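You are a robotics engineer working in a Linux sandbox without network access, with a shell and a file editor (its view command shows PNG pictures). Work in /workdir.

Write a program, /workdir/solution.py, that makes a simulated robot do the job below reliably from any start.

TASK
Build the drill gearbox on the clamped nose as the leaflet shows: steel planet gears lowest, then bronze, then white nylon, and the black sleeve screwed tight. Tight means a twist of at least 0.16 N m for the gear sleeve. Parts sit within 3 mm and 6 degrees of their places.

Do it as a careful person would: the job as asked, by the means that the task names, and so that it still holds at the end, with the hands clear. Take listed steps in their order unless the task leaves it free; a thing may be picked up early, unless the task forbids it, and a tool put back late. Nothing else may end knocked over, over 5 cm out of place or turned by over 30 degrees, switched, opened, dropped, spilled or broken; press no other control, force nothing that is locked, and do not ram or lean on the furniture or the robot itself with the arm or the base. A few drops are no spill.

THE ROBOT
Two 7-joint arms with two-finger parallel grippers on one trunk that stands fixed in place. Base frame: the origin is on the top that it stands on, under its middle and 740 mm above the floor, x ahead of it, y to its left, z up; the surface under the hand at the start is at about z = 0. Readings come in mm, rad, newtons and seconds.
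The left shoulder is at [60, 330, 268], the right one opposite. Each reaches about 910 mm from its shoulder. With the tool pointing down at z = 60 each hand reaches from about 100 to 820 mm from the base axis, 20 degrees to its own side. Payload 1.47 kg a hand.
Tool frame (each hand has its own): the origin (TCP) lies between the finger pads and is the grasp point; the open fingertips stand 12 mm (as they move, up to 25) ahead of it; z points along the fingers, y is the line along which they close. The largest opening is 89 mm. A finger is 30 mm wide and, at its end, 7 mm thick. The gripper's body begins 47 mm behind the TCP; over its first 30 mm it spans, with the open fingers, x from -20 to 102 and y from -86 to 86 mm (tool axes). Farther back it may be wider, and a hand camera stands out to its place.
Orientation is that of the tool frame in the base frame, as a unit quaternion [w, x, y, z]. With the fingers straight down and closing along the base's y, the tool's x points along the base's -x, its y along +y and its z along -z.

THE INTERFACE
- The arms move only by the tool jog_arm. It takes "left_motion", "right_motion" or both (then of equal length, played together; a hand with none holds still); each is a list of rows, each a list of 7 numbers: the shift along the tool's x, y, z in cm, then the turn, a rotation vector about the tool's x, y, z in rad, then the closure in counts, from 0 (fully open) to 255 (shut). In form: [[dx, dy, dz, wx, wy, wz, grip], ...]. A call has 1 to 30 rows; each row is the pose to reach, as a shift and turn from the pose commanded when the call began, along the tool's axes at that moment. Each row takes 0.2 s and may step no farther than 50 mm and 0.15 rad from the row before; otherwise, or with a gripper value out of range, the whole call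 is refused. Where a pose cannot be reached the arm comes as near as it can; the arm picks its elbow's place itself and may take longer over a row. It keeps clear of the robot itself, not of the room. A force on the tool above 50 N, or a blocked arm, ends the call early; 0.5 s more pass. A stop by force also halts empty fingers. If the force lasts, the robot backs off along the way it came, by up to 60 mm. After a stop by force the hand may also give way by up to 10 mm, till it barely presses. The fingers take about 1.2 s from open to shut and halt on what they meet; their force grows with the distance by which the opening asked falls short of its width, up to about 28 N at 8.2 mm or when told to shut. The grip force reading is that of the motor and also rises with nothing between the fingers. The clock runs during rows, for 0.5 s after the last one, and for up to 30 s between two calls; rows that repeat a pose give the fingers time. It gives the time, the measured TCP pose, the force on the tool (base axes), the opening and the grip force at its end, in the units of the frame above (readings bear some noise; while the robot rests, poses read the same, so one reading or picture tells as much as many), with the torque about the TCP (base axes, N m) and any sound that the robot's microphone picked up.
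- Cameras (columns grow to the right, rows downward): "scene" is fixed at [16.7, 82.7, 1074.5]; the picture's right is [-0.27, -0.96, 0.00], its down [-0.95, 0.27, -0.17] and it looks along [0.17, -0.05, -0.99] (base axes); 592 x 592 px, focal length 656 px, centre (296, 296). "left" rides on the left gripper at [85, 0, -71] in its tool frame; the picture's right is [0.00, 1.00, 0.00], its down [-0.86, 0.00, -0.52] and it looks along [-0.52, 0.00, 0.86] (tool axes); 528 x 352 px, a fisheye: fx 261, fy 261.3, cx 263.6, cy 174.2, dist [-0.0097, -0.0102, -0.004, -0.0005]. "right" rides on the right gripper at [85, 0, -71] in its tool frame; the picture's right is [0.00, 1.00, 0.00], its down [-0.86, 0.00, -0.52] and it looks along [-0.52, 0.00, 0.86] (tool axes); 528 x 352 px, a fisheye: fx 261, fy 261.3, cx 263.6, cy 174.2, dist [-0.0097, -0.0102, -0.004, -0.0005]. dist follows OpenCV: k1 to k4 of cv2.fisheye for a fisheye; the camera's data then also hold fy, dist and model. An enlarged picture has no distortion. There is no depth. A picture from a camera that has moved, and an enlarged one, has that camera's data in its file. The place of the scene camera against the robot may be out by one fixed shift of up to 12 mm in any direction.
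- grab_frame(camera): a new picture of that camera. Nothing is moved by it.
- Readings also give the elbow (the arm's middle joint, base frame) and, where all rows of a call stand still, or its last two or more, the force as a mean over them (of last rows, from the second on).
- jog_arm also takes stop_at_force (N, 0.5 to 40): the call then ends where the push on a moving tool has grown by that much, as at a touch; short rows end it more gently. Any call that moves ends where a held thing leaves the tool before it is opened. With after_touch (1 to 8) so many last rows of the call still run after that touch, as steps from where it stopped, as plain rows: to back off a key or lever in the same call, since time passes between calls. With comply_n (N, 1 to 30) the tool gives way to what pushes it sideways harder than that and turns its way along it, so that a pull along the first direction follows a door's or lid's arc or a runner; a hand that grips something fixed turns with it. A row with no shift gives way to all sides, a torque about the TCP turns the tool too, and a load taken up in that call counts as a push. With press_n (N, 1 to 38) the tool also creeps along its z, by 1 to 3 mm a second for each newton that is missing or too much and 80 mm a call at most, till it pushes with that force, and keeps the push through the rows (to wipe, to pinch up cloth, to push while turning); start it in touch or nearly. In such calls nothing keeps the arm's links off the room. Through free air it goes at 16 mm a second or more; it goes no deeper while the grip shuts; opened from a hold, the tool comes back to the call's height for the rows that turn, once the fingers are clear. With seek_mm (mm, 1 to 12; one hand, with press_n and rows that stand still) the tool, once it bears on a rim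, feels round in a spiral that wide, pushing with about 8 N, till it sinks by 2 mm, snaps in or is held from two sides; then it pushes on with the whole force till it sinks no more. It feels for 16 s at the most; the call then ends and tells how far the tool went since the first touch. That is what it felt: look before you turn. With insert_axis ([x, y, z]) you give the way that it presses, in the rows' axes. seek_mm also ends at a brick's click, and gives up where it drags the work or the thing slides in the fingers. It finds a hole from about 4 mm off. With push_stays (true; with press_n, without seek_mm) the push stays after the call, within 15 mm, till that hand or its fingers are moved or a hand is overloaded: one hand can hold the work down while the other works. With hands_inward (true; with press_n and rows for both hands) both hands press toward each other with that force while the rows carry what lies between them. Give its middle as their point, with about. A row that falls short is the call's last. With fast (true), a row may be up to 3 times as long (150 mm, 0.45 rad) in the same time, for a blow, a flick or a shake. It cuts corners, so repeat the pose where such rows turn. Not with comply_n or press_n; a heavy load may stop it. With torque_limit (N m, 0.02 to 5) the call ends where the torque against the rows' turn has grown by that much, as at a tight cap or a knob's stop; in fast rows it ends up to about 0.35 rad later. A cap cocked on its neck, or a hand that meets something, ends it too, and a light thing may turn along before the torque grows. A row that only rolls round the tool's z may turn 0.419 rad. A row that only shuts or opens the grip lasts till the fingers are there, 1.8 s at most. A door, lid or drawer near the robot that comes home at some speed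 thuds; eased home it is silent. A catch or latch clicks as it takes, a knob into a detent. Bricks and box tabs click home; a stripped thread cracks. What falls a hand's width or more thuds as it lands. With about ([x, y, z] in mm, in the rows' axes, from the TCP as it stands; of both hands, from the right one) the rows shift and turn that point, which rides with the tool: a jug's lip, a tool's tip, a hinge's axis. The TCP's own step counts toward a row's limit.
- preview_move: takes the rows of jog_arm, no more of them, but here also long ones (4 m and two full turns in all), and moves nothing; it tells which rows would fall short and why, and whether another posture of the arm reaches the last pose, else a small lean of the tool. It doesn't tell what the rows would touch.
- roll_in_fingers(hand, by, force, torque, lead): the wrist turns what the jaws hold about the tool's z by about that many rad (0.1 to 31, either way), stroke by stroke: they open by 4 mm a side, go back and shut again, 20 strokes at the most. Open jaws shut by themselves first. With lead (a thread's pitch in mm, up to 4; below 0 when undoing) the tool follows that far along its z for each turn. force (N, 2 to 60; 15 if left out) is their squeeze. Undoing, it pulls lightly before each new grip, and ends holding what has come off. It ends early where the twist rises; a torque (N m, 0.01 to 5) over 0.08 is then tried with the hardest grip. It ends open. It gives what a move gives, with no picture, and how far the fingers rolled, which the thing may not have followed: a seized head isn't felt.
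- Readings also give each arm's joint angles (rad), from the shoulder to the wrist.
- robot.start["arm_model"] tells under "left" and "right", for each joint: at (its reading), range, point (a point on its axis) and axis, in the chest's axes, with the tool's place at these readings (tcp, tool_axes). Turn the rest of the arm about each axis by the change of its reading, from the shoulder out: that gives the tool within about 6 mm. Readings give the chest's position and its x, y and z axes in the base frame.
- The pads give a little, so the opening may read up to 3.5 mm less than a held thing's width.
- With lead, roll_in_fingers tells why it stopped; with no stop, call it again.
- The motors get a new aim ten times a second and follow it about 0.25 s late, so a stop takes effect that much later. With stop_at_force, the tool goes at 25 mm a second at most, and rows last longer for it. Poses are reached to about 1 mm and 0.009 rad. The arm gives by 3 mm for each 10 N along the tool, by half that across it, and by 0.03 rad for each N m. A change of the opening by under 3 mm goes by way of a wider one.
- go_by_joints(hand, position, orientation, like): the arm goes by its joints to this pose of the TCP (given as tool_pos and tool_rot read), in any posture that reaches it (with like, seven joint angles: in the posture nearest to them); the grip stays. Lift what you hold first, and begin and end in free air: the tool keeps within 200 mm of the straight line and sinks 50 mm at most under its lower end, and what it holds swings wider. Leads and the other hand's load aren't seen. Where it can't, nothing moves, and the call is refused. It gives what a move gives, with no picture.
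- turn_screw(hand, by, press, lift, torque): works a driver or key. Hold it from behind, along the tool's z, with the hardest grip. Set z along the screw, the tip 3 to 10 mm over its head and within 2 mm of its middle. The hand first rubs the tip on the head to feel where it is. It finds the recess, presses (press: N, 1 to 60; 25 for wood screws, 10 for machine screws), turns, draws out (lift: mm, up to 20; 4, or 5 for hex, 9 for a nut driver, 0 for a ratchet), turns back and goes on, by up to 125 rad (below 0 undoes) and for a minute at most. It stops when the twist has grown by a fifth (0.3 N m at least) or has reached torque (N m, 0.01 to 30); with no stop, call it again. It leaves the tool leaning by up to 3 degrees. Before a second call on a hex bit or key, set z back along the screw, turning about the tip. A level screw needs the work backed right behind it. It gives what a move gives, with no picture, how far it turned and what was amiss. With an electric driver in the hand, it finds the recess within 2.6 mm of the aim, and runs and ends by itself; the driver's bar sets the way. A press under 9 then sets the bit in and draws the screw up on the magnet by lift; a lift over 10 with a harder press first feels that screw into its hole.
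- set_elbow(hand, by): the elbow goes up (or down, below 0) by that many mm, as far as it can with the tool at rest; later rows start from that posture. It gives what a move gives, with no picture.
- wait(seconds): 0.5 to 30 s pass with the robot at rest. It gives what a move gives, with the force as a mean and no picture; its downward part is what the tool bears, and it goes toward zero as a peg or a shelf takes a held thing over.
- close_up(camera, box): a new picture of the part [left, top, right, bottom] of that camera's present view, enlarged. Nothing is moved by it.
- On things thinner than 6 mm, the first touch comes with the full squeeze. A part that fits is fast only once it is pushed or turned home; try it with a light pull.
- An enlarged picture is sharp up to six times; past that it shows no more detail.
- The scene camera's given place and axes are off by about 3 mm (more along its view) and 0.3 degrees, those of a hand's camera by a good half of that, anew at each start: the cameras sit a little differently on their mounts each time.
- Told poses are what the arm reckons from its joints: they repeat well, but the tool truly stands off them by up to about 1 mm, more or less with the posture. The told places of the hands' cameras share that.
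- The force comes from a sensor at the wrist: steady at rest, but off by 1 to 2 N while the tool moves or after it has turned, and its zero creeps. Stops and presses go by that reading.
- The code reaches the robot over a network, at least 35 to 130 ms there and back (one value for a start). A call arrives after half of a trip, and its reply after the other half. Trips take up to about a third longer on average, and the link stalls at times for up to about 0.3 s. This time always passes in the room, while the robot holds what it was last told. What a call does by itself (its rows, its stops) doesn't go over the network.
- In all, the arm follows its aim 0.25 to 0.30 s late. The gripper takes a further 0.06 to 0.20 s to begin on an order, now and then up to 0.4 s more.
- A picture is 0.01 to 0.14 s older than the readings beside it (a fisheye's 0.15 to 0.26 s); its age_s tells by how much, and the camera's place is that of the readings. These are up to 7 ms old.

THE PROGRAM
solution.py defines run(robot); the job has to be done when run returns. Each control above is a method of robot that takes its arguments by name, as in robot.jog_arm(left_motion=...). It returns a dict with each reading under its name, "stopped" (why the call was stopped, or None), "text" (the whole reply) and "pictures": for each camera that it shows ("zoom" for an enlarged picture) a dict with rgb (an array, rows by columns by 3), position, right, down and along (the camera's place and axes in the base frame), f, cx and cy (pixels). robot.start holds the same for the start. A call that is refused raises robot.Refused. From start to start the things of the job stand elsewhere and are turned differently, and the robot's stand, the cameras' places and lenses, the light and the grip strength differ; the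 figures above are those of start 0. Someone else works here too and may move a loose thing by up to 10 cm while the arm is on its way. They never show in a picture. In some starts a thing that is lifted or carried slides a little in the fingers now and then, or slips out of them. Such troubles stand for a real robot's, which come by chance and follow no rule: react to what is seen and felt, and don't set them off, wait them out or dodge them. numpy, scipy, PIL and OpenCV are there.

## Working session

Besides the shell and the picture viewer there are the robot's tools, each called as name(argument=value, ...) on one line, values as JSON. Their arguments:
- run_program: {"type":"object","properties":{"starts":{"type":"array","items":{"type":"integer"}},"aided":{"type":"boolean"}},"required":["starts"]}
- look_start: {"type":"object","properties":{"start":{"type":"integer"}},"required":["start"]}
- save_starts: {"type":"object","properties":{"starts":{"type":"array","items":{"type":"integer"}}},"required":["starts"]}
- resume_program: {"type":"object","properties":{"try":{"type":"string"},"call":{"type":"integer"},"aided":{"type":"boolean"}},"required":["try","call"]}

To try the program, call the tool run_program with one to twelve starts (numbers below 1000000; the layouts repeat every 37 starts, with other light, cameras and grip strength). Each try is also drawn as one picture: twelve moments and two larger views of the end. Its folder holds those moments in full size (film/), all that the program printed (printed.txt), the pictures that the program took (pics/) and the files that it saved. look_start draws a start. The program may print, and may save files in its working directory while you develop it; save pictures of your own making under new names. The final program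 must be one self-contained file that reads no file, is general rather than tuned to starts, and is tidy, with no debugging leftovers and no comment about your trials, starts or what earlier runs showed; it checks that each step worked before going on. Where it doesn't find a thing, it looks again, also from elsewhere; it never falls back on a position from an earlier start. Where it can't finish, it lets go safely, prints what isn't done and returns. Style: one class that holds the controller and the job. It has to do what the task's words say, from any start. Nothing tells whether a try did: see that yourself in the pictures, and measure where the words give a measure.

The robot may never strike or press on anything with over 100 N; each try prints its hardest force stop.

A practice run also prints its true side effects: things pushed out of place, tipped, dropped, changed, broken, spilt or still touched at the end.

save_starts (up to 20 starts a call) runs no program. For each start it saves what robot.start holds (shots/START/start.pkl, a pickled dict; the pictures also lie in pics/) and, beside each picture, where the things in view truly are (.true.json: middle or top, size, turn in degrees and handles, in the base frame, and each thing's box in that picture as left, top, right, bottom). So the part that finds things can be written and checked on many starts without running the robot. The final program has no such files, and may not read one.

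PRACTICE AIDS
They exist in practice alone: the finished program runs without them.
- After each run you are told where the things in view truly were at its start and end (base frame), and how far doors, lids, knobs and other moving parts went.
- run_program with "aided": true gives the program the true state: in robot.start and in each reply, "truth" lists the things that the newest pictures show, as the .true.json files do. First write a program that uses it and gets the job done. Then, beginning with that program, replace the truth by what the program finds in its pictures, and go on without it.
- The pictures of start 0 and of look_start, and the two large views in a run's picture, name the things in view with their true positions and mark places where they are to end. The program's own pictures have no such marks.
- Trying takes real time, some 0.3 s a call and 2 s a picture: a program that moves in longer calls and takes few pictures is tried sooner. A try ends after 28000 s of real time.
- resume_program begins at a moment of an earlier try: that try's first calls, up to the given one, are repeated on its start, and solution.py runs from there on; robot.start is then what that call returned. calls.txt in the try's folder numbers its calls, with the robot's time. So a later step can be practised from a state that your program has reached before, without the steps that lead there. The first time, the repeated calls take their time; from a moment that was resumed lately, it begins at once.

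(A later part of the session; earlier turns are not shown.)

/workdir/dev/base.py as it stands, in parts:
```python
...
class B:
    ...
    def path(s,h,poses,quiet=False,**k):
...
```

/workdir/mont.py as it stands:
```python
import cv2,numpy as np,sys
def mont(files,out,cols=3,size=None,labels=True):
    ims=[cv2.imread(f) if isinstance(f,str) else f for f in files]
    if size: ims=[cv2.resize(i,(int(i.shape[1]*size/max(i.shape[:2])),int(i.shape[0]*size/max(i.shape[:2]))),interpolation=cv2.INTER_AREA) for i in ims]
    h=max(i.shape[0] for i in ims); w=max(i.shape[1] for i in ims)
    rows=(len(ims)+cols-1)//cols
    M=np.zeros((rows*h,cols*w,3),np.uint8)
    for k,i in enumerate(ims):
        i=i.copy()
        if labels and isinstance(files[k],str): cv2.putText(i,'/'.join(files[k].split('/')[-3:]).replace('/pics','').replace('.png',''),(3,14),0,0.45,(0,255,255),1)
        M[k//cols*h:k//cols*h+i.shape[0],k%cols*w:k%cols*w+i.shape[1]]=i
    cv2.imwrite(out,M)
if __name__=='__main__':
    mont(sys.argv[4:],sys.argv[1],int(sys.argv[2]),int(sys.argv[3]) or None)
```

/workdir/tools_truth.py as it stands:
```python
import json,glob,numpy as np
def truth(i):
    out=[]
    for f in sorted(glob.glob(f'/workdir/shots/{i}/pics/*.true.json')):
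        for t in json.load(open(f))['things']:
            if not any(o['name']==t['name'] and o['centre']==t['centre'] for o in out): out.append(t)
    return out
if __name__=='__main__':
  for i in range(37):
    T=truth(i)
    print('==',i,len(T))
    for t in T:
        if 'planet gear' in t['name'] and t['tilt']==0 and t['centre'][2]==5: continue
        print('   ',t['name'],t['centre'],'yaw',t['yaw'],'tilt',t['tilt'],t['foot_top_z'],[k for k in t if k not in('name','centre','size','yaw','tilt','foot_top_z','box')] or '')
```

View /tmp/m.png

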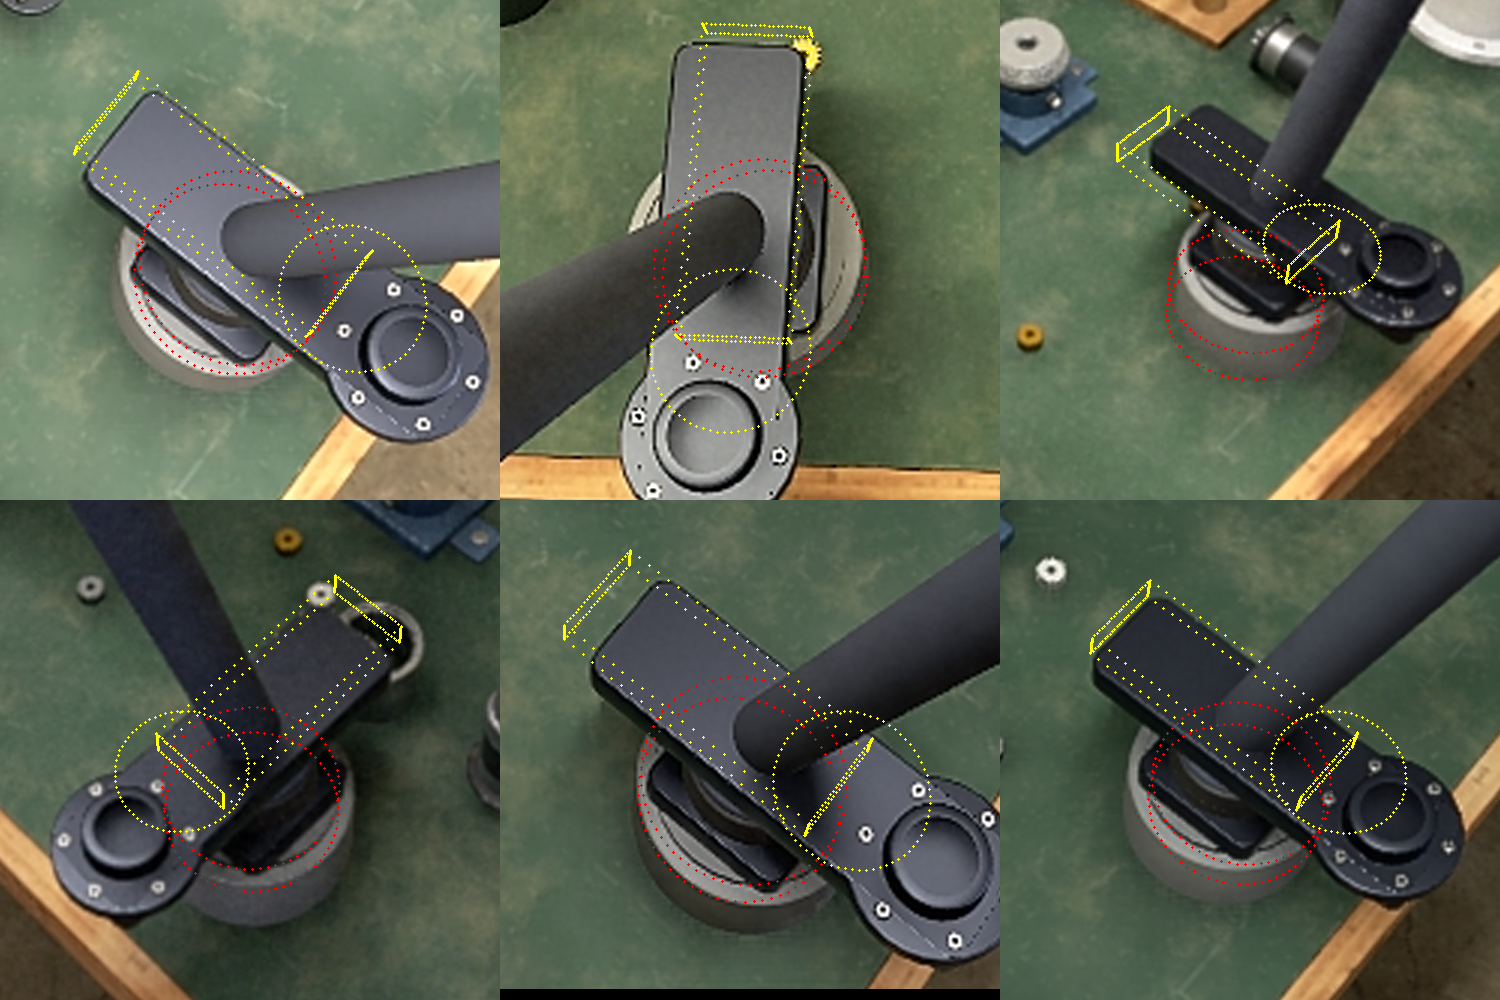

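```bash
cd /workdir; cat > dev/grip.py <<'E'
import sys,pickle,glob,cv2,numpy as np
sys.path.insert(0,'/workdir')
from mont import mont
ims=[]
fs=sorted(glob.glob('runs/012_start10/g*.pkl'),key=lambda f:int(f.split('/g')[-1][:-4]))
for k,f in enumerate(fs[:5]):
    z,p,R,w=pickle.load(open(f,'rb'))
    a,b=np.meshgrid(np.arange(-100,100,.3333),np.arange(-130,40,.3333))
    P=p+(a[...,None]*R[:,1] if k<4 else a[...,None]*R[:,0])+b[...,None]*R[:,2]
    d=P-z['position']; u=z['cx']-.5+z['f']*(d@z['right'])/(d@z['along']); v=z['cy']-.5+z['f']*(d@z['down'])/(d@z['along'])
    im=cv2.remap(z['rgb'][...,::-1].copy(),u.astype('f4'),v.astype('f4'),cv2.INTER_CUBIC)
    im=(255*(im/255.)**0.55).astype('u1')
    for x in range(-100,100,10):
        for y in range(-130,40,10): cv2.circle(im,((x+100)*3,(y+130)*3),1 if x and y else 2,(0,0,255) if x and y else (255,0,0),-1)
    cv2.putText(im,str(w),(5,20),0,.6,(0,255,255),1); ims.append(im)
mont([ims[i] for i in (1,2,3,4)],'/tmp/m.png',2)
E
python3 dev/grip.py; python3 -c "
import json
for i in range(37): print([round(v) for v in json.load(open(f'/workdir/shots/{i}/pics/000_scene.json'))['position']],end=' ')"
```

```text
[17, 83, 1074] [-83, -3, 1025] [-261, 338, 762] [-69, 243, 1191] [-102, 593, 778] [12, 111, 1078] [-169, 387, 876] [-218, -315, 747] [55, 206, 1014] [-48, 36, 1087] [-272, -291, 668] [-178, 264, 846] [1, 255, 980] [-232, 377, 824] [-106, 264, 838] [-190, -333, 789] [-35, 136, 951] [-18, -78, 986] [44, -18, 1006] [-76, -74, 982] [-141, -108, 957] [-345, 410, 733] [-75, -66, 1028] [-313, 464, 712] [-348, 430, 713] [5, 43, 1089] [-39, -88, 944] [-313, -316, 848] [-49, 473, 851] [-93, -94, 953] [-222, 337, 650] [-142, -403, 879] [-99, 141, 992] [-87, -61, 966] [-224, 346, 846] [-73, -24, 988] [-104, 509, 852] 
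```

View /tmp/m.png

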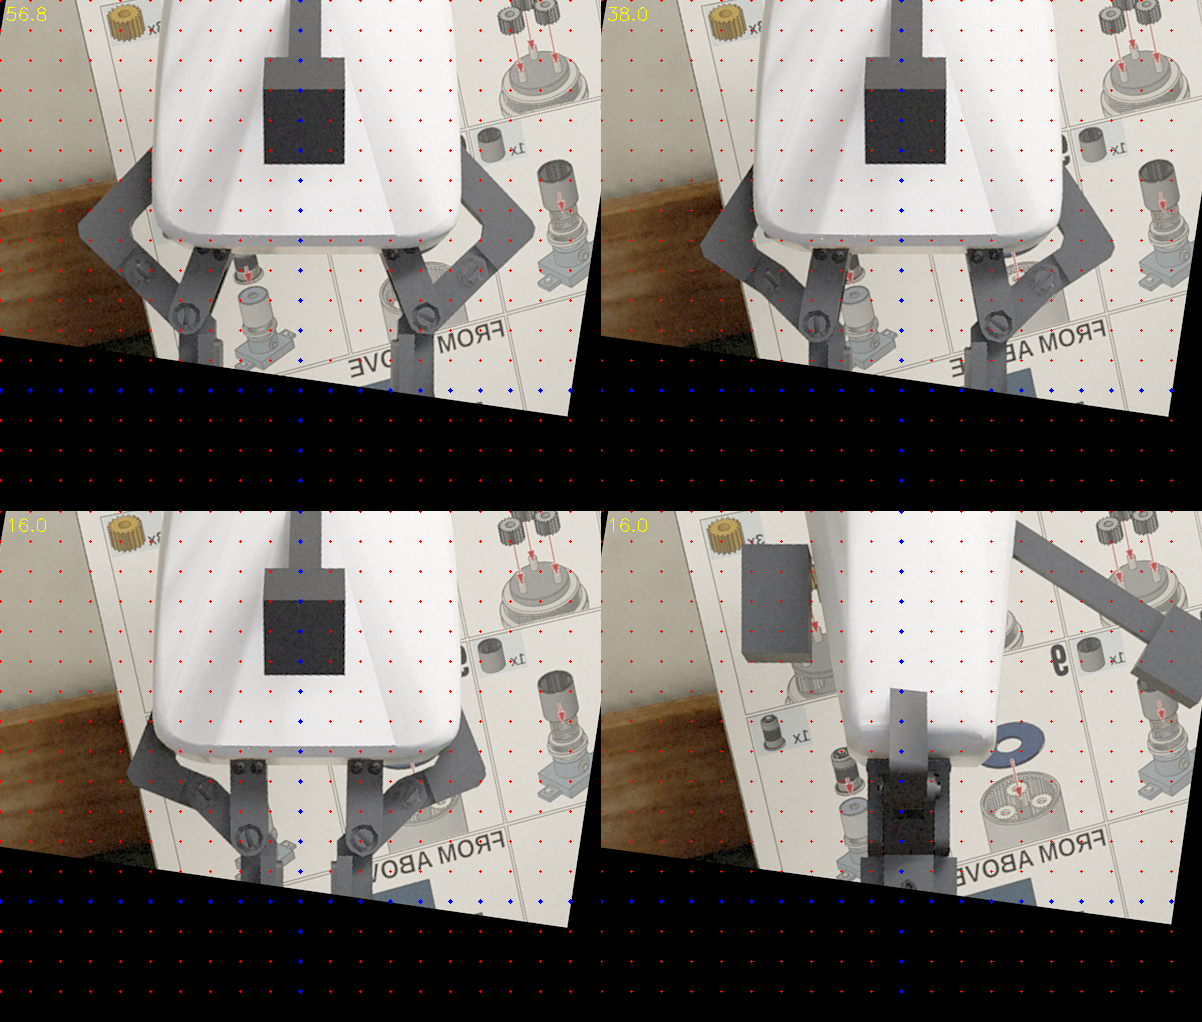

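```bash
cd /workdir; for d in runs/005* runs/006* runs/007* runs/008* runs/009* runs/010* runs/011*; do echo $d $(ls $d/pics/*.png | wc -l); done; cat dev/e2.py; python3 mont.py /tmp/m.png 5 380 $(ls runs/010_start0/pics/*zoom*.png | head -15)
```

```text
runs/005_start0 10
runs/006_start0 3
runs/007_start0 22
runs/008_start0 7
runs/009_start0 6
runs/010_start0 16
runs/011_start0 3
def run(robot):
    b=B(robot)
    h='right'
    b.move(h,[222,-15,130],down(0))
    def rep(t):
        b.log(t,b.r[h+'_tool_pos'],b.r[h+'_tool_rot'],b.r[h+'_joint angles'],b.r['clock'])
    def jog(d,hold=0,n=1,**k):
        rows=[[-d[0]/10*i/n,d[1]/10*i/n,-d[2]/10*i/n,0,0,0,0] for i in range(1,n+1)]
        rows+=rows[-1:]*hold
        b.call('jog_arm',right_motion=rows,**k); rep(f'jog {d} h{hold} n{n}')
    def wait(t=0.5):
        b.call('wait',seconds=t); rep('   wait')
    wait(); wait(); wait(2)
    jog([0,0,0]); wait()
    for i in range(6): jog([0.2,0,0]); wait()
    for i in range(6): jog([-0.2,0,0])
    wait()
    for i in range(4): jog([0,0.3,0],hold=4)
    for i in range(4): jog([0,-0.3,0],hold=4)
    jog([5,0,0]); wait(); wait()
    jog([-5,0,0],n=5); wait(); wait()
    for i in range(5): jog([0,0,-2],n=2)
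    wait()
    for i in range(5): jog([0,0,2],n=2)
    wait()
    jog([0,0,-10],n=5,stop_at_force=3);wait()
```

View /tmp/m.png

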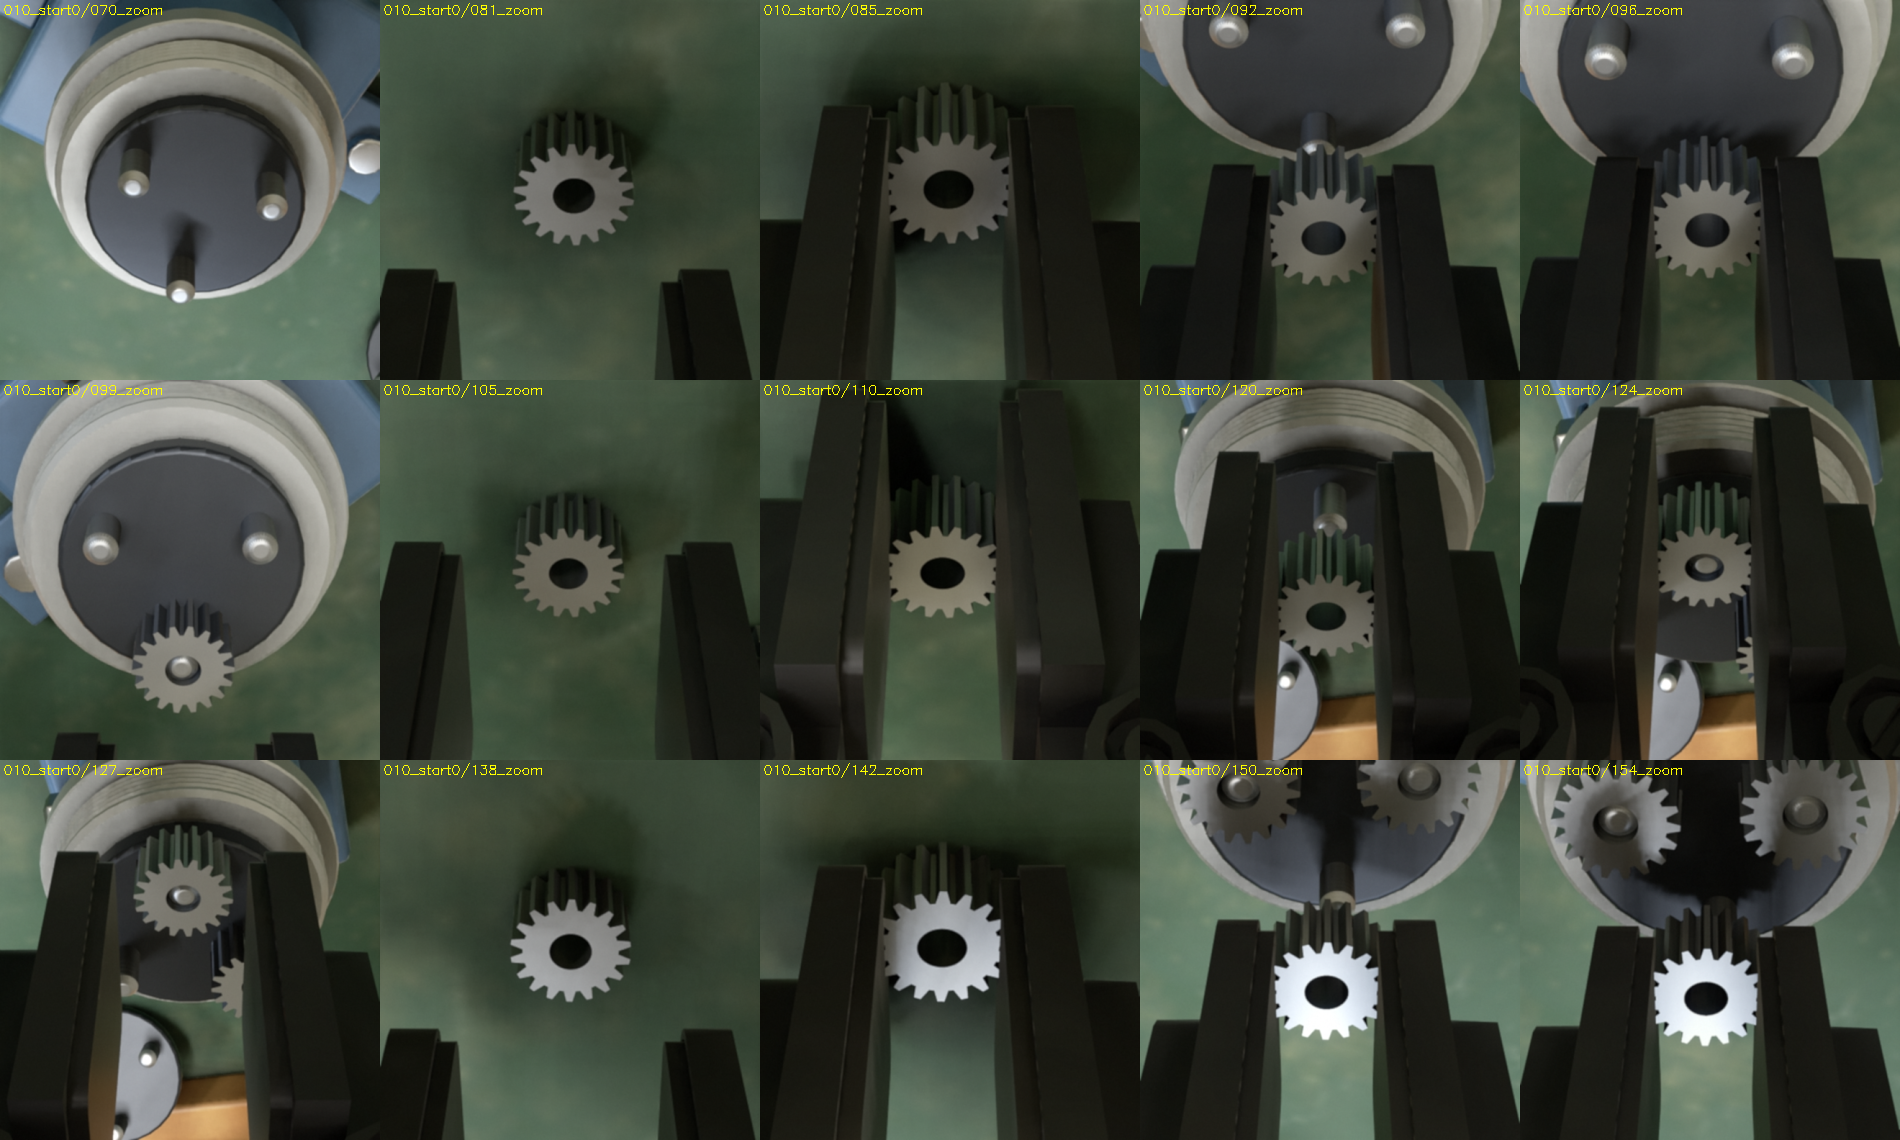

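```bash
cd /workdir; mkdir -p src
cat > build.sh <<'E'
#!/bin/bash
cd /workdir; cat src/[0-9]*.py > core.py; cat core.py ${1:+dev/trace.py} $1 > solution.py; python3 -c "import ast;ast.parse(open('solution.py').read())"; wc -l solution.py
E
chmod +x build.sh
cat > src/1_geometry.py <<'E'
"""Builds the drill gearbox on the clamped nose.

The hand cameras survey the bench, and every part is found by matching the edges of its shape.
Each part is then gripped, measured in the fingers, lowered onto its place under a force guard
and checked there. Lengths are in mm, angles in rad; a pose is a 4 x 4 matrix in the base frame.
"""
from functools import lru_cache
from types import SimpleNamespace

import cv2
import numpy as np
from scipy import ndimage
from scipy.optimize import least_squares
from scipy.spatial.transform import Rotation

X, Y, Z = np.eye(3)
HANDS = ("left", "right")


# ---------------------------------------------------------------- poses

def frame(position=(0, 0, 0), turn=(0, 0, 0)):
    """The pose (or poses) with this position and this rotation vector."""
    position, turn = np.broadcast_arrays(np.asarray(position, float), np.asarray(turn, float))
    pose = np.zeros(position.shape[:-1] + (4, 4))
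    rotation = Rotation.from_rotvec(turn.reshape(-1, 3).copy()).as_matrix()
    pose[..., :3, :3] = rotation.reshape(pose[..., :3, :3].shape)
    pose[..., :3, 3] = position
    pose[..., 3, 3] = 1
    return pose


def spin(axis, angle):
    """The pose (or poses) turned by an angle about an axis through the origin."""
    return frame(turn=np.multiply.outer(angle, axis))


def inverse(pose):
    return np.linalg.inv(pose)


def apply(pose, points):
    """Points given in the frame of one pose, in the base frame."""
    return points @ pose[:3, :3].T + pose[:3, 3]


def turn_of(pose):
    """The rotation vector of a pose (or poses)."""
    return Rotation.from_matrix(pose[..., :3, :3]).as_rotvec()


def moved(pose, shift, turn=(0, 0, 0), about=None):
    """A pose shifted along the base axes and turned about a point, by default its own origin."""
    about = pose[:3, 3] if about is None else about
    return frame(about + shift, turn) @ frame(-about) @ pose


def length(vectors):
    return np.linalg.norm(vectors, axis=-1)


def unit(vectors):
    return vectors / np.maximum(length(vectors), 1e-9)[..., None]


def wrap(angle):
    return (angle + np.pi) % (2 * np.pi) - np.pi


def tilt_of(pose):
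    """The angle between a pose's z axis and the vertical."""
    return np.arccos(np.clip(pose[..., 2, 2], -1, 1))


def compass(count):
    """Evenly spaced angles round the circle."""
    return np.arange(count) * 2 * np.pi / count


def on_circle(radius, angle):
    return np.stack([radius * np.cos(angle), radius * np.sin(angle), 0 * angle], -1)


def between(start, end, step=40, swing=0.13):
    """Poses on the straight way from one pose to another, without the first."""
    shift, turn = end[:3, 3] - start[:3, 3], turn_of(end @ inverse(start))
    count = int(max(length(shift) / step, length(turn) / swing)) + 1
    return [moved(start, shift * k / count, turn * k / count) for k in range(1, count + 1)]


E
cat > src/2_shapes.py <<'E'
# ---------------------------------------------------------------- shapes

def tube(radius, bottom, top, hole=0.0, at=(0, 0), edges="tbs", teeth=0):
    """An upright cylinder. Its edges that show: t(op), b(ottom) and s(ides)."""
    angle = compass(4 * teeth or 48)
    rims = [on_circle(radius, angle)]
    if teeth:
        pitch = 2 * np.pi / teeth
        angle = (compass(teeth)[:, None] + pitch * np.array([-0.36, -0.13, 0.13, 0.36])).ravel()
        rims = [on_circle(radius - np.tile([1.4, 0, 0, 1.4], teeth), angle)]
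    if hole:
        rims.append(on_circle(hole, compass(48)))
    return SimpleNamespace(row=[*at[:2], (bottom + top) / 2, radius, radius, (top - bottom) / 2, radius, hole or -1e3],
                           rims=[rim + [*at[:2], 0] for rim in rims], bottom=bottom, top=top, edges=edges)


def brick(xs, ys, zs, edges="tbs"):
    """A box between these limits."""
    limits = np.sort([xs, ys, zs], axis=1)
    rim = np.array([[xs[i], ys[j], 0.0] for i, j in ((0, 0), (1, 0), (1, 1), (0, 1))])
    return SimpleNamespace(row=[*limits.mean(1), *np.ptp(limits, axis=1) / 2, 1e3, -1e3],
                           rims=[rim], bottom=limits[2, 0], top=limits[2, 1], edges=edges)


def trace(rim, spacing):
    """Evenly spaced points along a closed polygon, and its direction at each."""
    sides = np.roll(rim, -1, 0) - rim
    ends = np.cumsum(length(sides))
    count = max(10, int(ends[-1] / spacing))
    along = (np.arange(count) + 0.5) * ends[-1] / count
    side = np.searchsorted(ends, along)
    direction = unit(sides)[side]
    return rim[side] + sides[side] - direction * (ends[side] - along)[:, None], direction


def skin(solids, spacing):
    """Points on the walls of solids."""
    points = []
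    for solid in solids:
        rim = trace(solid.rims[0], spacing)[0]
        rim = np.vstack([rim, solid.rims[0]]) if len(solid.rims[0]) == 4 else rim
        levels = np.linspace(solid.bottom, solid.top, int((solid.top - solid.bottom) / spacing) + 2)
        points += [rim + Z * level for level in levels]
    return np.vstack(points)


def make_shape(solids, **facts):
    points = skin(solids, 6)
    middle = Z * (points[:, 2].min() + points[:, 2].max()) / 2
    return SimpleNamespace(solids=solids, rows=np.array([solid.row for solid in solids]), skin=points,
                           middle=middle, size=length(points - middle).max(), **facts)


def distance(shape, pose, points):
    """How far points are from a shape at least; below 0 inside it."""
    rows = shape.rows
    local = apply(inverse(pose), points)[..., None, :] - rows[:, :3]
    beyond = np.abs(local) - rows[:, 3:6]
    box = length(np.maximum(beyond, 0)) + np.minimum(beyond.max(-1), 0)
    radial = length(local[..., :2])
    return np.maximum(box, np.maximum(radial - rows[:, 6], rows[:, 7] - radial)).min(-1)


def hidden(shape, pose, points, eye, slack):
    """Which points the shape, shrunk by slack, hides from an eye."""
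    rows, into = shape.rows, inverse(pose)
    start = apply(into, points)
    ray = (apply(into, eye) - start)[:, None] + 1e-9
    start = start[:, None] - rows[:, :3]
    half = np.maximum(rows[:, 3:6] - slack, 0.01) * np.sign(ray)
    enter = np.maximum(((-half - start) / ray).max(-1), 0)
    leave = np.minimum(((half - start) / ray).min(-1), 1)
    start, ray = start[..., :2], ray[..., :2]
    nearest = np.clip(-(start * ray).sum(-1) / (ray * ray).sum(-1), enter, leave)
    closest, first, last = (length(start + ray * t[..., None]) for t in (nearest, enter, leave))
    walled = (closest < rows[:, 6] - slack) & (np.maximum(first, last) > rows[:, 7] + slack)
    return ((enter < leave) & walled).any(-1)


def pins(bottom, top):
    places = on_circle(PIN_CIRCLE, compass(3))
    return ([tube(2.2, bottom, top - 1, at=place, edges="s") for place in places]
            + [tube(1.33, top - 1, top, at=place, edges="t") for place in places])


PIN_CIRCLE = 13.1
SHAPES = {
    "gear": make_shape([tube(7, 0, 9, hole=2.5, teeth=17, edges="t")]),
    "carrier": make_shape([tube(6.5, 0, 9), tube(19, 9, 13), *pins(13, 21.3)]),
    "spindle": make_shape([tube(6, 0, 40), tube(19, 40, 44), *pins(44, 52.6)]),
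    "ring": make_shape([tube(24.5, 0, 43, hole=20)]),
    "washer": make_shape([tube(21.6, 0, 1.5, hole=8)]),
    "motor": make_shape([tube(6.5, 0, 10), tube(24.5, 10, 14), tube(18, 14, 70), tube(6, 70, 76)]),
    "sleeve": make_shape([tube(28.5, 0, 58, hole=19.5)]),
    "nose": make_shape([tube(23.6, 52, 62, hole=6.2), tube(28, 45, 51.5), brick((-35, 35), (-35, 35), (0, 40))]),
}
TRUNK = make_shape([tube(50, 0, 45, edges=""), brick((-36, 36), (-36, 36), (45, 90)), brick((-110, 73), (-27, 27), (82, 108)),
                    tube(38, 82, 112, at=(-75, 0))])
ARM_FOOT = make_shape([tube(63, 0, 12), tube(50, 12, 330), brick((-100, -40), (-30, 30), (0, 60))])


def fingertip(width):
    """How far the fingertips stand ahead of the TCP at an opening."""
    return np.interp(width, [13, 25, 38, 44, 57, 68.8, 88.8], [25.4, 25.2, 24.3, 23.7, 21.7, 19, 12.3])


def closure(width):
    """The gripper's order for an opening."""
    return float(np.interp(width, [-0.8, 8.1, 18.9, 36.6, 54, 72.2, 88.8], [255, 230, 200, 150, 100, 50, 0]))


@lru_cache(maxsize=None)
def gripper(width):
    """The hand with its camera in the tool frame, at an opening in whole mm."""
    tip, pad = fingertip(width), width / 2
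    knuckle = np.interp(width, [16, 38, 57, 89], [59, 68, 76, 86])
    fingers, body = [], []
    for side in (-1, 1):
        fingers += [brick((-15, 15), (side * pad, side * (pad + thick)), (tip - back - 12, tip - back))
                    for back, thick in ((0, 8.5), (12, 11), (24, 14))]
        body += [brick((-14, 14), (side * pad, side * (pad + 20)), (-50, tip - 36)),
                 brick((-8, 8), (side * pad, side * (pad + 18 + knuckle) / 2), (-60, tip - 48)),
                 brick((-8, 8), (side * 45, side * knuckle), (-80, tip - 58))]
    body += [brick((-24, 24), (-52, 52), (-80, -47)), brick((-32, 32), (-52, 52), (-120, -80)),
             brick((-38, 38), (-50, 50), (-160, -120)), tube(42, -250, -160),
             brick((-56, -32), (-22, 22), (-120, -77)), brick((72, 103), (-15, 15), (-101, -62)),
             brick((36, 80), (-7, 7), (-126, -88))]
    shape = make_shape(fingers + body)
    shape.skin = np.vstack([skin(fingers, 4), skin(body, 12)])
    shape.coarse = skin(fingers + body, 24)
    return shape


E
cat > src/3_arm.py <<'E'
# ---------------------------------------------------------------- arm kinematics

def arm_model(start, hand):
    """An arm's joints in the base frame."""
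    told = start["arm_model"][hand]
    chest = frame(start["chest position"])
    chest[:3, :3] = np.transpose(start["chest axes"])
    tool = frame(told["tcp"])
    tool[:3, :3] = np.transpose(told["tool_axes"])
    return SimpleNamespace(at=np.array(told["at"]), limits=np.array(told["range"]), tool=chest @ tool,
                           points=apply(chest, np.array(told["point"])),
                           axes=unit(np.array(told["axis"]) @ chest[:3, :3].T))


def forward(arm, joints):
    """For rows of joint angles: the tool's poses, and the joints' places and axes."""
    pose, places, axes = np.tile(np.eye(4), (len(joints), 1, 1)), [], []
    for point, axis, angle in zip(arm.points, arm.axes, (joints - arm.at).T):
        places.append(pose[:, :3, :3] @ point + pose[:, :3, 3])
        axes.append(pose[:, :3, :3] @ axis)
        pose = pose @ frame(point, np.outer(angle, axis)) @ frame(-point)
    return pose @ arm.tool, np.stack(places, 1), np.stack(axes, 1)


def solve(arm, poses, seed=None):
    """Elbow-up joint angles for tool poses, and whether each is reached well inside the limits."""
    poses = np.reshape(poses, (-1, 4, 4))
    joints = np.tile([0, 0, 0, 1.2, 0, 1.2, 0] if seed is None else seed, (len(poses), 1)).astype(float)
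    if seed is None:
        wrist = poses[:, :3, 3] - 240 * poses[:, :3, 2] - arm.points[0]
        joints[:, 0] = arm.axes[0, 2] * np.arctan2(wrist[:, 1], wrist[:, 0])
        rest = inverse(forward(arm, joints)[0]) @ poses
        joints[:, 6] = np.arctan2(rest[:, 1, 0] - rest[:, 0, 1], rest[:, 0, 0] + rest[:, 1, 1])
    for _ in range(14):
        tool, places, axes = forward(arm, joints)
        error = np.hstack([(poses - tool)[:, :3, 3] / 300, turn_of(poses @ tool.transpose(0, 2, 1) * np.pad(np.ones((3, 3)), (0, 1)))])
        if np.abs(error).max() < 1e-4:
            break
        slopes = np.concatenate([np.cross(axes, tool[:, None, :3, 3] - places) / 300, axes], -1)
        slopes[:, 2] = 0
        step = slopes @ np.linalg.solve(slopes.transpose(0, 2, 1) @ slopes + 1e-3 * np.eye(6), error[..., None])
        joints += step[..., 0] / np.maximum(1, np.abs(step).max(1) / 0.5)
    if seed is None:
        joints[:, 6] = wrap(joints[:, 6])
    room = np.minimum(joints - arm.limits[:, 0], arm.limits[:, 1] - joints)
    bent = (joints[:, 3] < 2.5) & (joints[:, 5] > 0.2) & (np.abs(joints[:, 4]) < 1.5)
    return joints, (length(error) < 3e-3) & (room > [0.2, 0.1, 0, 0.08, 0.2, 0.2, 0.2]).all(1) & bent


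def limbs(arm, joints):
    """For rows of joint angles: the middles of balls that fill the arm from shoulder to wrist."""
    tool, places, _ = forward(arm, joints)
    chain = np.concatenate([places[:, [1, 2, 3, 4, 6]], (tool[:, :3, 3] - 200 * tool[:, :3, 2])[:, None]], 1)
    share = np.linspace(0, 1, 7)[1:, None]
    return (chain[:, :-1, None] + np.diff(chain, axis=1)[:, :, None] * share).reshape(len(joints), -1, 3)


E
cat src/[0-9]*.py > core.py; python3 - <<'E'
from core import *
import pickle,time
s=pickle.load(open('shots/0/start.pkl','rb')); s2=pickle.load(open('shots/14/start.pkl','rb'))
for h in HANDS:
    a=arm_model(s,h)
    print(forward(a,np.array([s2[h+'_joint angles']]))[0][0].round(2)[:3], s2[h+'_tool_pos'])
    P=frame([[300,0,30],[230,-330*(1 if h=='right' else -1),27],[500,100,30]])@spin(Z,1.)@spin(X,np.pi)
    t=time.time(); q,ok=solve(a,P); print(q.round(2),ok,time.time()-t)
    P=frame([300,0,30])@spin(Z,compass(500))@spin(X,np.pi)@spin(Y,0.9)
    t=time.time(); q,ok=solve(a,P); print(ok.mean(),time.time()-t)
print(len(gripper(22).skin),len(gripper(22).coarse))
E
```

```text
[[ -1.     0.    -0.   461.67]
 [  0.     1.     0.    26.13]
 [  0.     0.    -1.   364.14]] [462.0, 26.1, 364.8]Traceback (most recent call last):
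  File "<stdin>", line 8, in <module>
  File "/workdir/core.py", line 259, in solve
    error = np.hstack([(poses - tool)[:, :3, 3] / 300, turn_of(poses @ tool.transpose(0, 2, 1) * np.pad(np.ones((3, 3)), (0, 1)))])
                                                       ~~~~~~~^^^^^^^^^^^^^^^^^^^^^^^^^^^^^^^^^^^^^^^^^^^^^^^^^^^^^^^^^^^^^^^^^^^
  File "/workdir/core.py", line 49, in turn_of
    return Rotation.from_matrix(pose[..., :3, :3]).as_rotvec()
           ~~~~~~~~~~~~~~~~~~~~^^^^^^^^^^^^^^^^^^^
  File "scipy/spatial/transform/_rotation.pyx", line 1143, in scipy.spatial.transform._rotation.Rotation.from_matrix
ValueError: Non-positive determinant (left-handed or null coordinate frame) in rotation matrix 0: [[ 1.17953958e+05 -3.84462610e+04  1.88075365e+05]
 [-7.06850487e-01 -6.94587833e-01  1.33829176e-01]
 [ 1.17950571e+04 -3.84412656e+03  1.88083400e+04]].
```

```bash
cd /workdir; python3 - <<'E'
import re
p='src/3_arm.py'; s=open(p).read()
s=s.replace("turn_of(poses @ tool.transpose(0, 2, 1) * np.pad(np.ones((3, 3)), (0, 1)))","turn_of(poses @ inverse(tool))")
s=s.replace('''    chest = frame(start["chest position"])
    chest[:3, :3] = np.transpose(start["chest axes"])
    tool = frame(told["tcp"])
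    tool[:3, :3] = np.transpose(told["tool_axes"])
''','''    chest = frame(start["chest position"], turn_of(np.transpose(start["chest axes"])))
    tool = frame(told["tcp"], turn_of(np.transpose(told["tool_axes"])))
''')
open(p,'w').write(s)
E
cat src/[0-9]*.py > core.py; python3 - <<'E'
from core import *
import pickle,time
s=pickle.load(open('shots/0/start.pkl','rb')); s2=pickle.load(open('shots/14/start.pkl','rb'))
for h in HANDS:
    a=arm_model(s,h)
    P=frame([[300,0,30],[230,-330*(1 if h=='right' else -1),27],[500,100,30]])@spin(Z,1.)@spin(X,np.pi)
    t=time.time(); q,ok=solve(a,P); print(q.round(2),ok,time.time()-t)
    P=frame([300,0,30])@spin(Z,compass(500))@spin(X,np.pi)@spin(Y,0.9)
    t=time.time(); q,ok=solve(a,P); print(ok.mean(),time.time()-t)
print(len(gripper(22).skin),len(gripper(22).coarse))
a=arm_model(s,'right')
for r in (90,130,170,200):
  for z in (27,100,200,300):
    print(r,z,[int(solve(a,frame([60+r,-330,z])@spin(Y,l)@spin(X,np.pi))[1][0]) for l in np.radians([0,10,20,30,40,50,60])], solve(a,frame([60+r,-330,z])@spin(X,np.pi))[0].round(2))
E
```

```text
[[ 0.94  0.19  0.    2.48  0.    0.47  1.94]
 [-0.   -0.72  0.    3.3  -0.    0.56  1.  ]
 [ 0.48  0.41  0.    2.14  0.    0.6   1.48]] [ True False  True] 0.0058977603912353516
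0.46 0.037781476974487305
[[ 0.94  0.19  0.    2.48  0.    0.47 -0.06]
 [ 0.   -0.72  0.    3.3   0.    0.56 -1.  ]
 [ 0.77  0.73  0.    1.58  0.    0.83 -0.23]] [ True False  True] 0.00391840934753418
0.46 0.035524606704711914
1995 752
90 27 [0, 0, 0, 0, 0, 0, 0] [[ 0.   -2.29  0.    3.58 -0.    1.89  0.  ]]
90 100 [0, 0, 0, 0, 0, 0, 0] [[ 0.   -2.21  0.    3.36 -0.    1.99  0.  ]]
90 200 [0, 0, 0, 0, 0, 0, 0] [[ 0.   -1.69  0.    3.01 -0.    1.83  0.  ]]
90 300 [0, 0, 0, 0, 1, 1, 1] [[ 0.   -1.44  0.    2.67 -0.    1.91  0.  ]]
130 27 [0, 0, 0, 0, 0, 0, 0] [[ 0.   -1.66  0.    3.51 -0.    1.29  0.  ]]
130 100 [0, 0, 0, 0, 0, 0, 0] [[ 0.   -1.61  0.    3.3  -0.    1.46  0.  ]]
130 200 [0, 0, 0, 0, 0, 0, 1] [[ 0.   -1.45  0.    2.98 -0.    1.61  0.  ]]
130 300 [0, 0, 0, 1, 1, 1, 1] [[ 0.   -1.28  0.    2.65 -0.    1.77  0.  ]]
170 27 [0, 0, 0, 0, 0, 0, 1] [[ 0.   -0.72  0.    3.3   0.    0.56  0.  ]]
170 100 [0, 0, 0, 0, 0, 0, 1] [[ 0.   -1.15  0.    3.2   0.    1.09  0.  ]]
170 200 [0, 0, 0, 0, 0, 1, 1] [[ 0.   -1.21  0.    2.93  0.    1.43  0.  ]]
170 300 [0, 0, 1, 1, 1, 1, 1] [[ 0.   -1.12  0.    2.61  0.    1.65  0.  ]]
200 27 [0, 0, 0, 0, 0, 1, 1] [[ 0.   -0.49  0.    3.19  0.    0.44  0.  ]]
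200 100 [0, 0, 0, 0, 0, 1, 1] [[ 0.   -0.89  0.    3.12  0.    0.92  0.  ]]
200 200 [0, 0, 0, 0, 1, 1, 1] [[ 0.   -1.04  0.    2.88  0.    1.31  0.  ]]
200 300 [0, 1, 1, 1, 1, 1, 1] [[ 0.   -1.    0.    2.58  0.    1.57  0.  ]]
```

```bash
cd /workdir; python3 - <<'E'
from tools_truth import truth
import numpy as np
for i in range(37):
    o=[]
    for t in truth(i):
        c=np.array(t['centre'][:2])
        for h,b in (('L',(60,330)),('R',(60,-330))):
            d=c-b; r=np.hypot(*d); other=np.hypot(*(c-[60,-b[1]]))
            if r<225 and (other>600 or r<130): o.append(f"{h}:{t['name'].split()[0][:4]}{'*' if t['tilt']>5 else ''} r{r:.0f} a{np.degrees(np.arctan2(d[1],d[0]))*(1 if h=='R' else -1):.0f} o{other:.0f}")
    if o: print(i,'; '.join(o))
E
```

```text
0 L:nylo r203 a14 o641
1 R:plan* r128 a21 o625
2 R:stee r116 a111 o554; R:thru r211 a15 o638; R:dril* r135 a-54 o774
3 L:bron r119 a50 o574; L:bron r139 a-13 o705
4 L:ring r177 a11 o649
6 L:ring r104 a75 o561; R:dril r175 a10 o653
7 L:ring r145 a-30 o744
9 L:bron r168 a14 o639
10 L:stee r92 a72 o574; L:nylo r181 a15 o637
14 R:stee r176 a5 o669; R:bron r77 a77 o585; R:bron r220 a16 o635; R:plan r103 a-65 o754; R:nylo r142 a6 o659
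15 L:stee r128 a59 o554; L:stee r186 a-53 o816; L:stee r144 a21 o624; L:bron r125 a80 o537; L:gear r223 a-9 o728
17 R:plan* r124 a37 o594
19 L:bron r135 a-2 o679; L:nylo r99 a63 o574
20 R:bron r85 a35 o615; R:thru r224 a23 o609
22 R:outp r119 a13 o645; L:nylo r108 a86 o552
23 R:outp r105 a51 o582; L:ring r150 a24 o613
26 R:plan* r131 a26 o613; L:gear r198 a14 o640
27 L:bron r94 a24 o628
28 R:plan r121 a48 o576
29 R:plan r99 a66 o571; L:bron r112 a74 o553
30 R:outp r143 a13 o642; R:stee r100 a50 o587
32 L:outp r197 a20 o622; L:stee r164 a4 o668; L:nylo r118 a23 o624
33 L:bron r120 a72 o547
34 L:stee r127 a55 o561; R:plan* r152 a29 o602
35 L:stee r123 a91 o537; L:ring r188 a1 o683
36 L:nylo r192 a7 o666
```

```bash
cd /workdir; python3 - <<'E'
p='src/3_arm.py'; s=open(p).read()
a=s.index('def solve('); b=s.index('def limbs(')
s=s[:a]+'''def solve(arm, poses, seed, aim=False):
    """Joint angles for tool poses in the posture of a seed, and whether each is well inside the limits.

    With aim, the seed's first and last joints are first turned toward each pose.
    """
    poses = np.reshape(poses, (-1, 4, 4))
    joints = np.zeros((len(poses), 7)) + seed
    if aim:
        wrist = poses[:, :3, 3] - 240 * poses[:, :3, 2] - forward(arm, joints[:1])[0][0, :3, 3] * 0 - arm.points[0]
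        reach = forward(arm, joints[:1])[1][0, 6] - arm.points[0]
        joints[:, 0] = arm.axes[0, 2] * (np.arctan2(wrist[:, 1], wrist[:, 0]) - np.arctan2(reach[1], reach[0]))
        rest = inverse(forward(arm, joints)[0]) @ poses
        joints[:, 6] = np.arctan2(rest[:, 1, 0] - rest[:, 0, 1], rest[:, 0, 0] + rest[:, 1, 1])
    for _ in range(14):
        tool, places, axes = forward(arm, joints)
        error = np.hstack([(poses - tool)[:, :3, 3] / 300, turn_of(poses @ inverse(tool))])
        if np.abs(error).max() < 1e-4:
            break
        slopes = np.concatenate([np.cross(axes, tool[:, None, :3, 3] - places) / 300, axes], -1)
        slopes[:, 2] = 0
        step = slopes @ np.linalg.solve(slopes.transpose(0, 2, 1) @ slopes + 1e-3 * np.eye(6), error[..., None])
        joints += step[..., 0] / np.maximum(1, np.abs(step).max(1) / 0.4)
    if aim:
        joints[:, 6] = wrap(joints[:, 6])
    room = np.minimum(joints - arm.limits[:, 0], arm.limits[:, 1] - joints)
    bent = (joints[:, 3] > 0.8) & (joints[:, 5] * np.sign(np.asarray(seed)[..., 5]) > 0.15)
    return joints, (length(error) < 3e-3) & (room > JOINT_ROOM).all(1) & bent


'''.replace(' - forward(arm, joints[:1])[0][0, :3, 3] * 0','')+s[b:]
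s=s.replace('''def arm_model(''','''# The usual posture, then those with the wrist folded under, which reach close to the arm's own foot.
POSTURES = np.array([[0, 0, 0, 2.2, 0, 0.8, 0], [0, 0, 0.6, 2.6, 2.4, -0.7, 0], [0, 0, -0.6, 2.6, -2.4, -0.7, 0],
                     [0, 0, 0.6, 2.6, -2.4, -0.7, 0], [0, 0, -0.6, 2.6, 2.4, -0.7, 0]])
JOINT_ROOM = np.array([0.2, 0.1, 0, 0.06, 0.12, 0.15, 0.2])


def arm_model(''')
open(p,'w').write(s)
E
cat src/[0-9]*.py > core.py; python3 - <<'E'
from core import *
import pickle,time
s=pickle.load(open('shots/0/start.pkl','rb'))
for h,y in (('right',-330),('left',330)):
  a=arm_model(s,h)
  for r in (90,130,170,200,240,600,700,780):
   for z in (27,):
    for l in (0,25):
      P=frame([60+r,y,z])@spin(Y,np.radians(l))@spin(Z,compass(12))@spin(X,np.pi)
      if h=='right' or r==130: print(h,r,z,l,[''.join('#' if k else '.' for k in solve(a,P,p,True)[1]) for p in POSTURES], solve(a,P,POSTURES[1 if r<220 else 0],True)[0][0].round(2))
E
```

```text
right 90 27 0 ['............', '............', '............', '............', '............'] [-1.   -0.44  0.6   3.11  3.71 -0.46  2.17]
right 90 27 25 ['............', '............', '............', '............', '............'] [-0.53  0.28  0.6   2.71  2.94 -0.64 -2.86]
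right 130 27 0 ['............', '............', '............', '###########.', '#.##########'] [-0.75 -0.19  0.6   2.93  3.43 -0.38  2.71]
right 130 27 25 ['######.#####', '#.##########', '###########.', '............', '............'] [-0.52  0.37  0.6   2.58  2.89 -0.71 -2.82]
right 170 27 0 ['............', '............', '............', '............', '............'] [-0.62 -0.03  0.6   2.78  3.18 -0.38  3.08]
right 170 27 25 ['######.#####', '#.##########', '###########.', '............', '............'] [-0.51  0.46  0.6   2.44  2.84 -0.79 -2.78]
right 200 27 0 ['............', '............', '............', '............', '............'] [-0.56  0.07  0.6   2.68  3.04 -0.41 -3.02]
right 200 27 25 ['######.#####', '#.##########', '###########.', '............', '............'] [-0.5   0.52  0.6   2.33  2.82 -0.85 -2.76]
right 240 27 0 ['######.#####', '..##########', '.##########.', '............', '............'] [ 0.   -0.29  0.    3.06  0.    0.38  0.  ]
right 240 27 25 ['######.#####', '#.##########', '###########.', '............', '............'] [ 0.    0.02  0.    2.68  0.    0.88 -0.  ]
right 600 27 0 ['######.#####', '............', '............', '............', '............'] [ 0.    0.69  0.    1.67  0.    0.79 -0.  ]
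right 600 27 25 ['######.#####', '............', '............', '............', '............'] [0.   1.15 0.   0.81 0.   1.62 0.  ]
right 700 27 0 ['######.#####', '............', '............', '............', '............'] [0.   1.08 0.   0.96 0.   1.1  0.  ]
right 700 27 25 ['............', '............', '............', '............', '............'] [0.   1.24 0.   0.63 0.   1.66 0.  ]
right 780 27 0 ['............', '............', '............', '............', '............'] [ 0.    1.24  0.    0.68 -0.    1.2   0.  ]
right 780 27 25 ['............', '............', '............', '............', '............'] [ 0.    1.24  0.    0.62 -0.    1.62  0.  ]
left 130 27 0 ['............', '............', '............', '#.##########', '###########.'] [-0.75 -0.19  0.6   2.93  3.43 -0.38  2.71]
left 130 27 25 ['######.#####', '###########.', '#.##########', '............', '............'] [-0.52  0.37  0.6   2.58  2.89 -0.71 -2.82]
```

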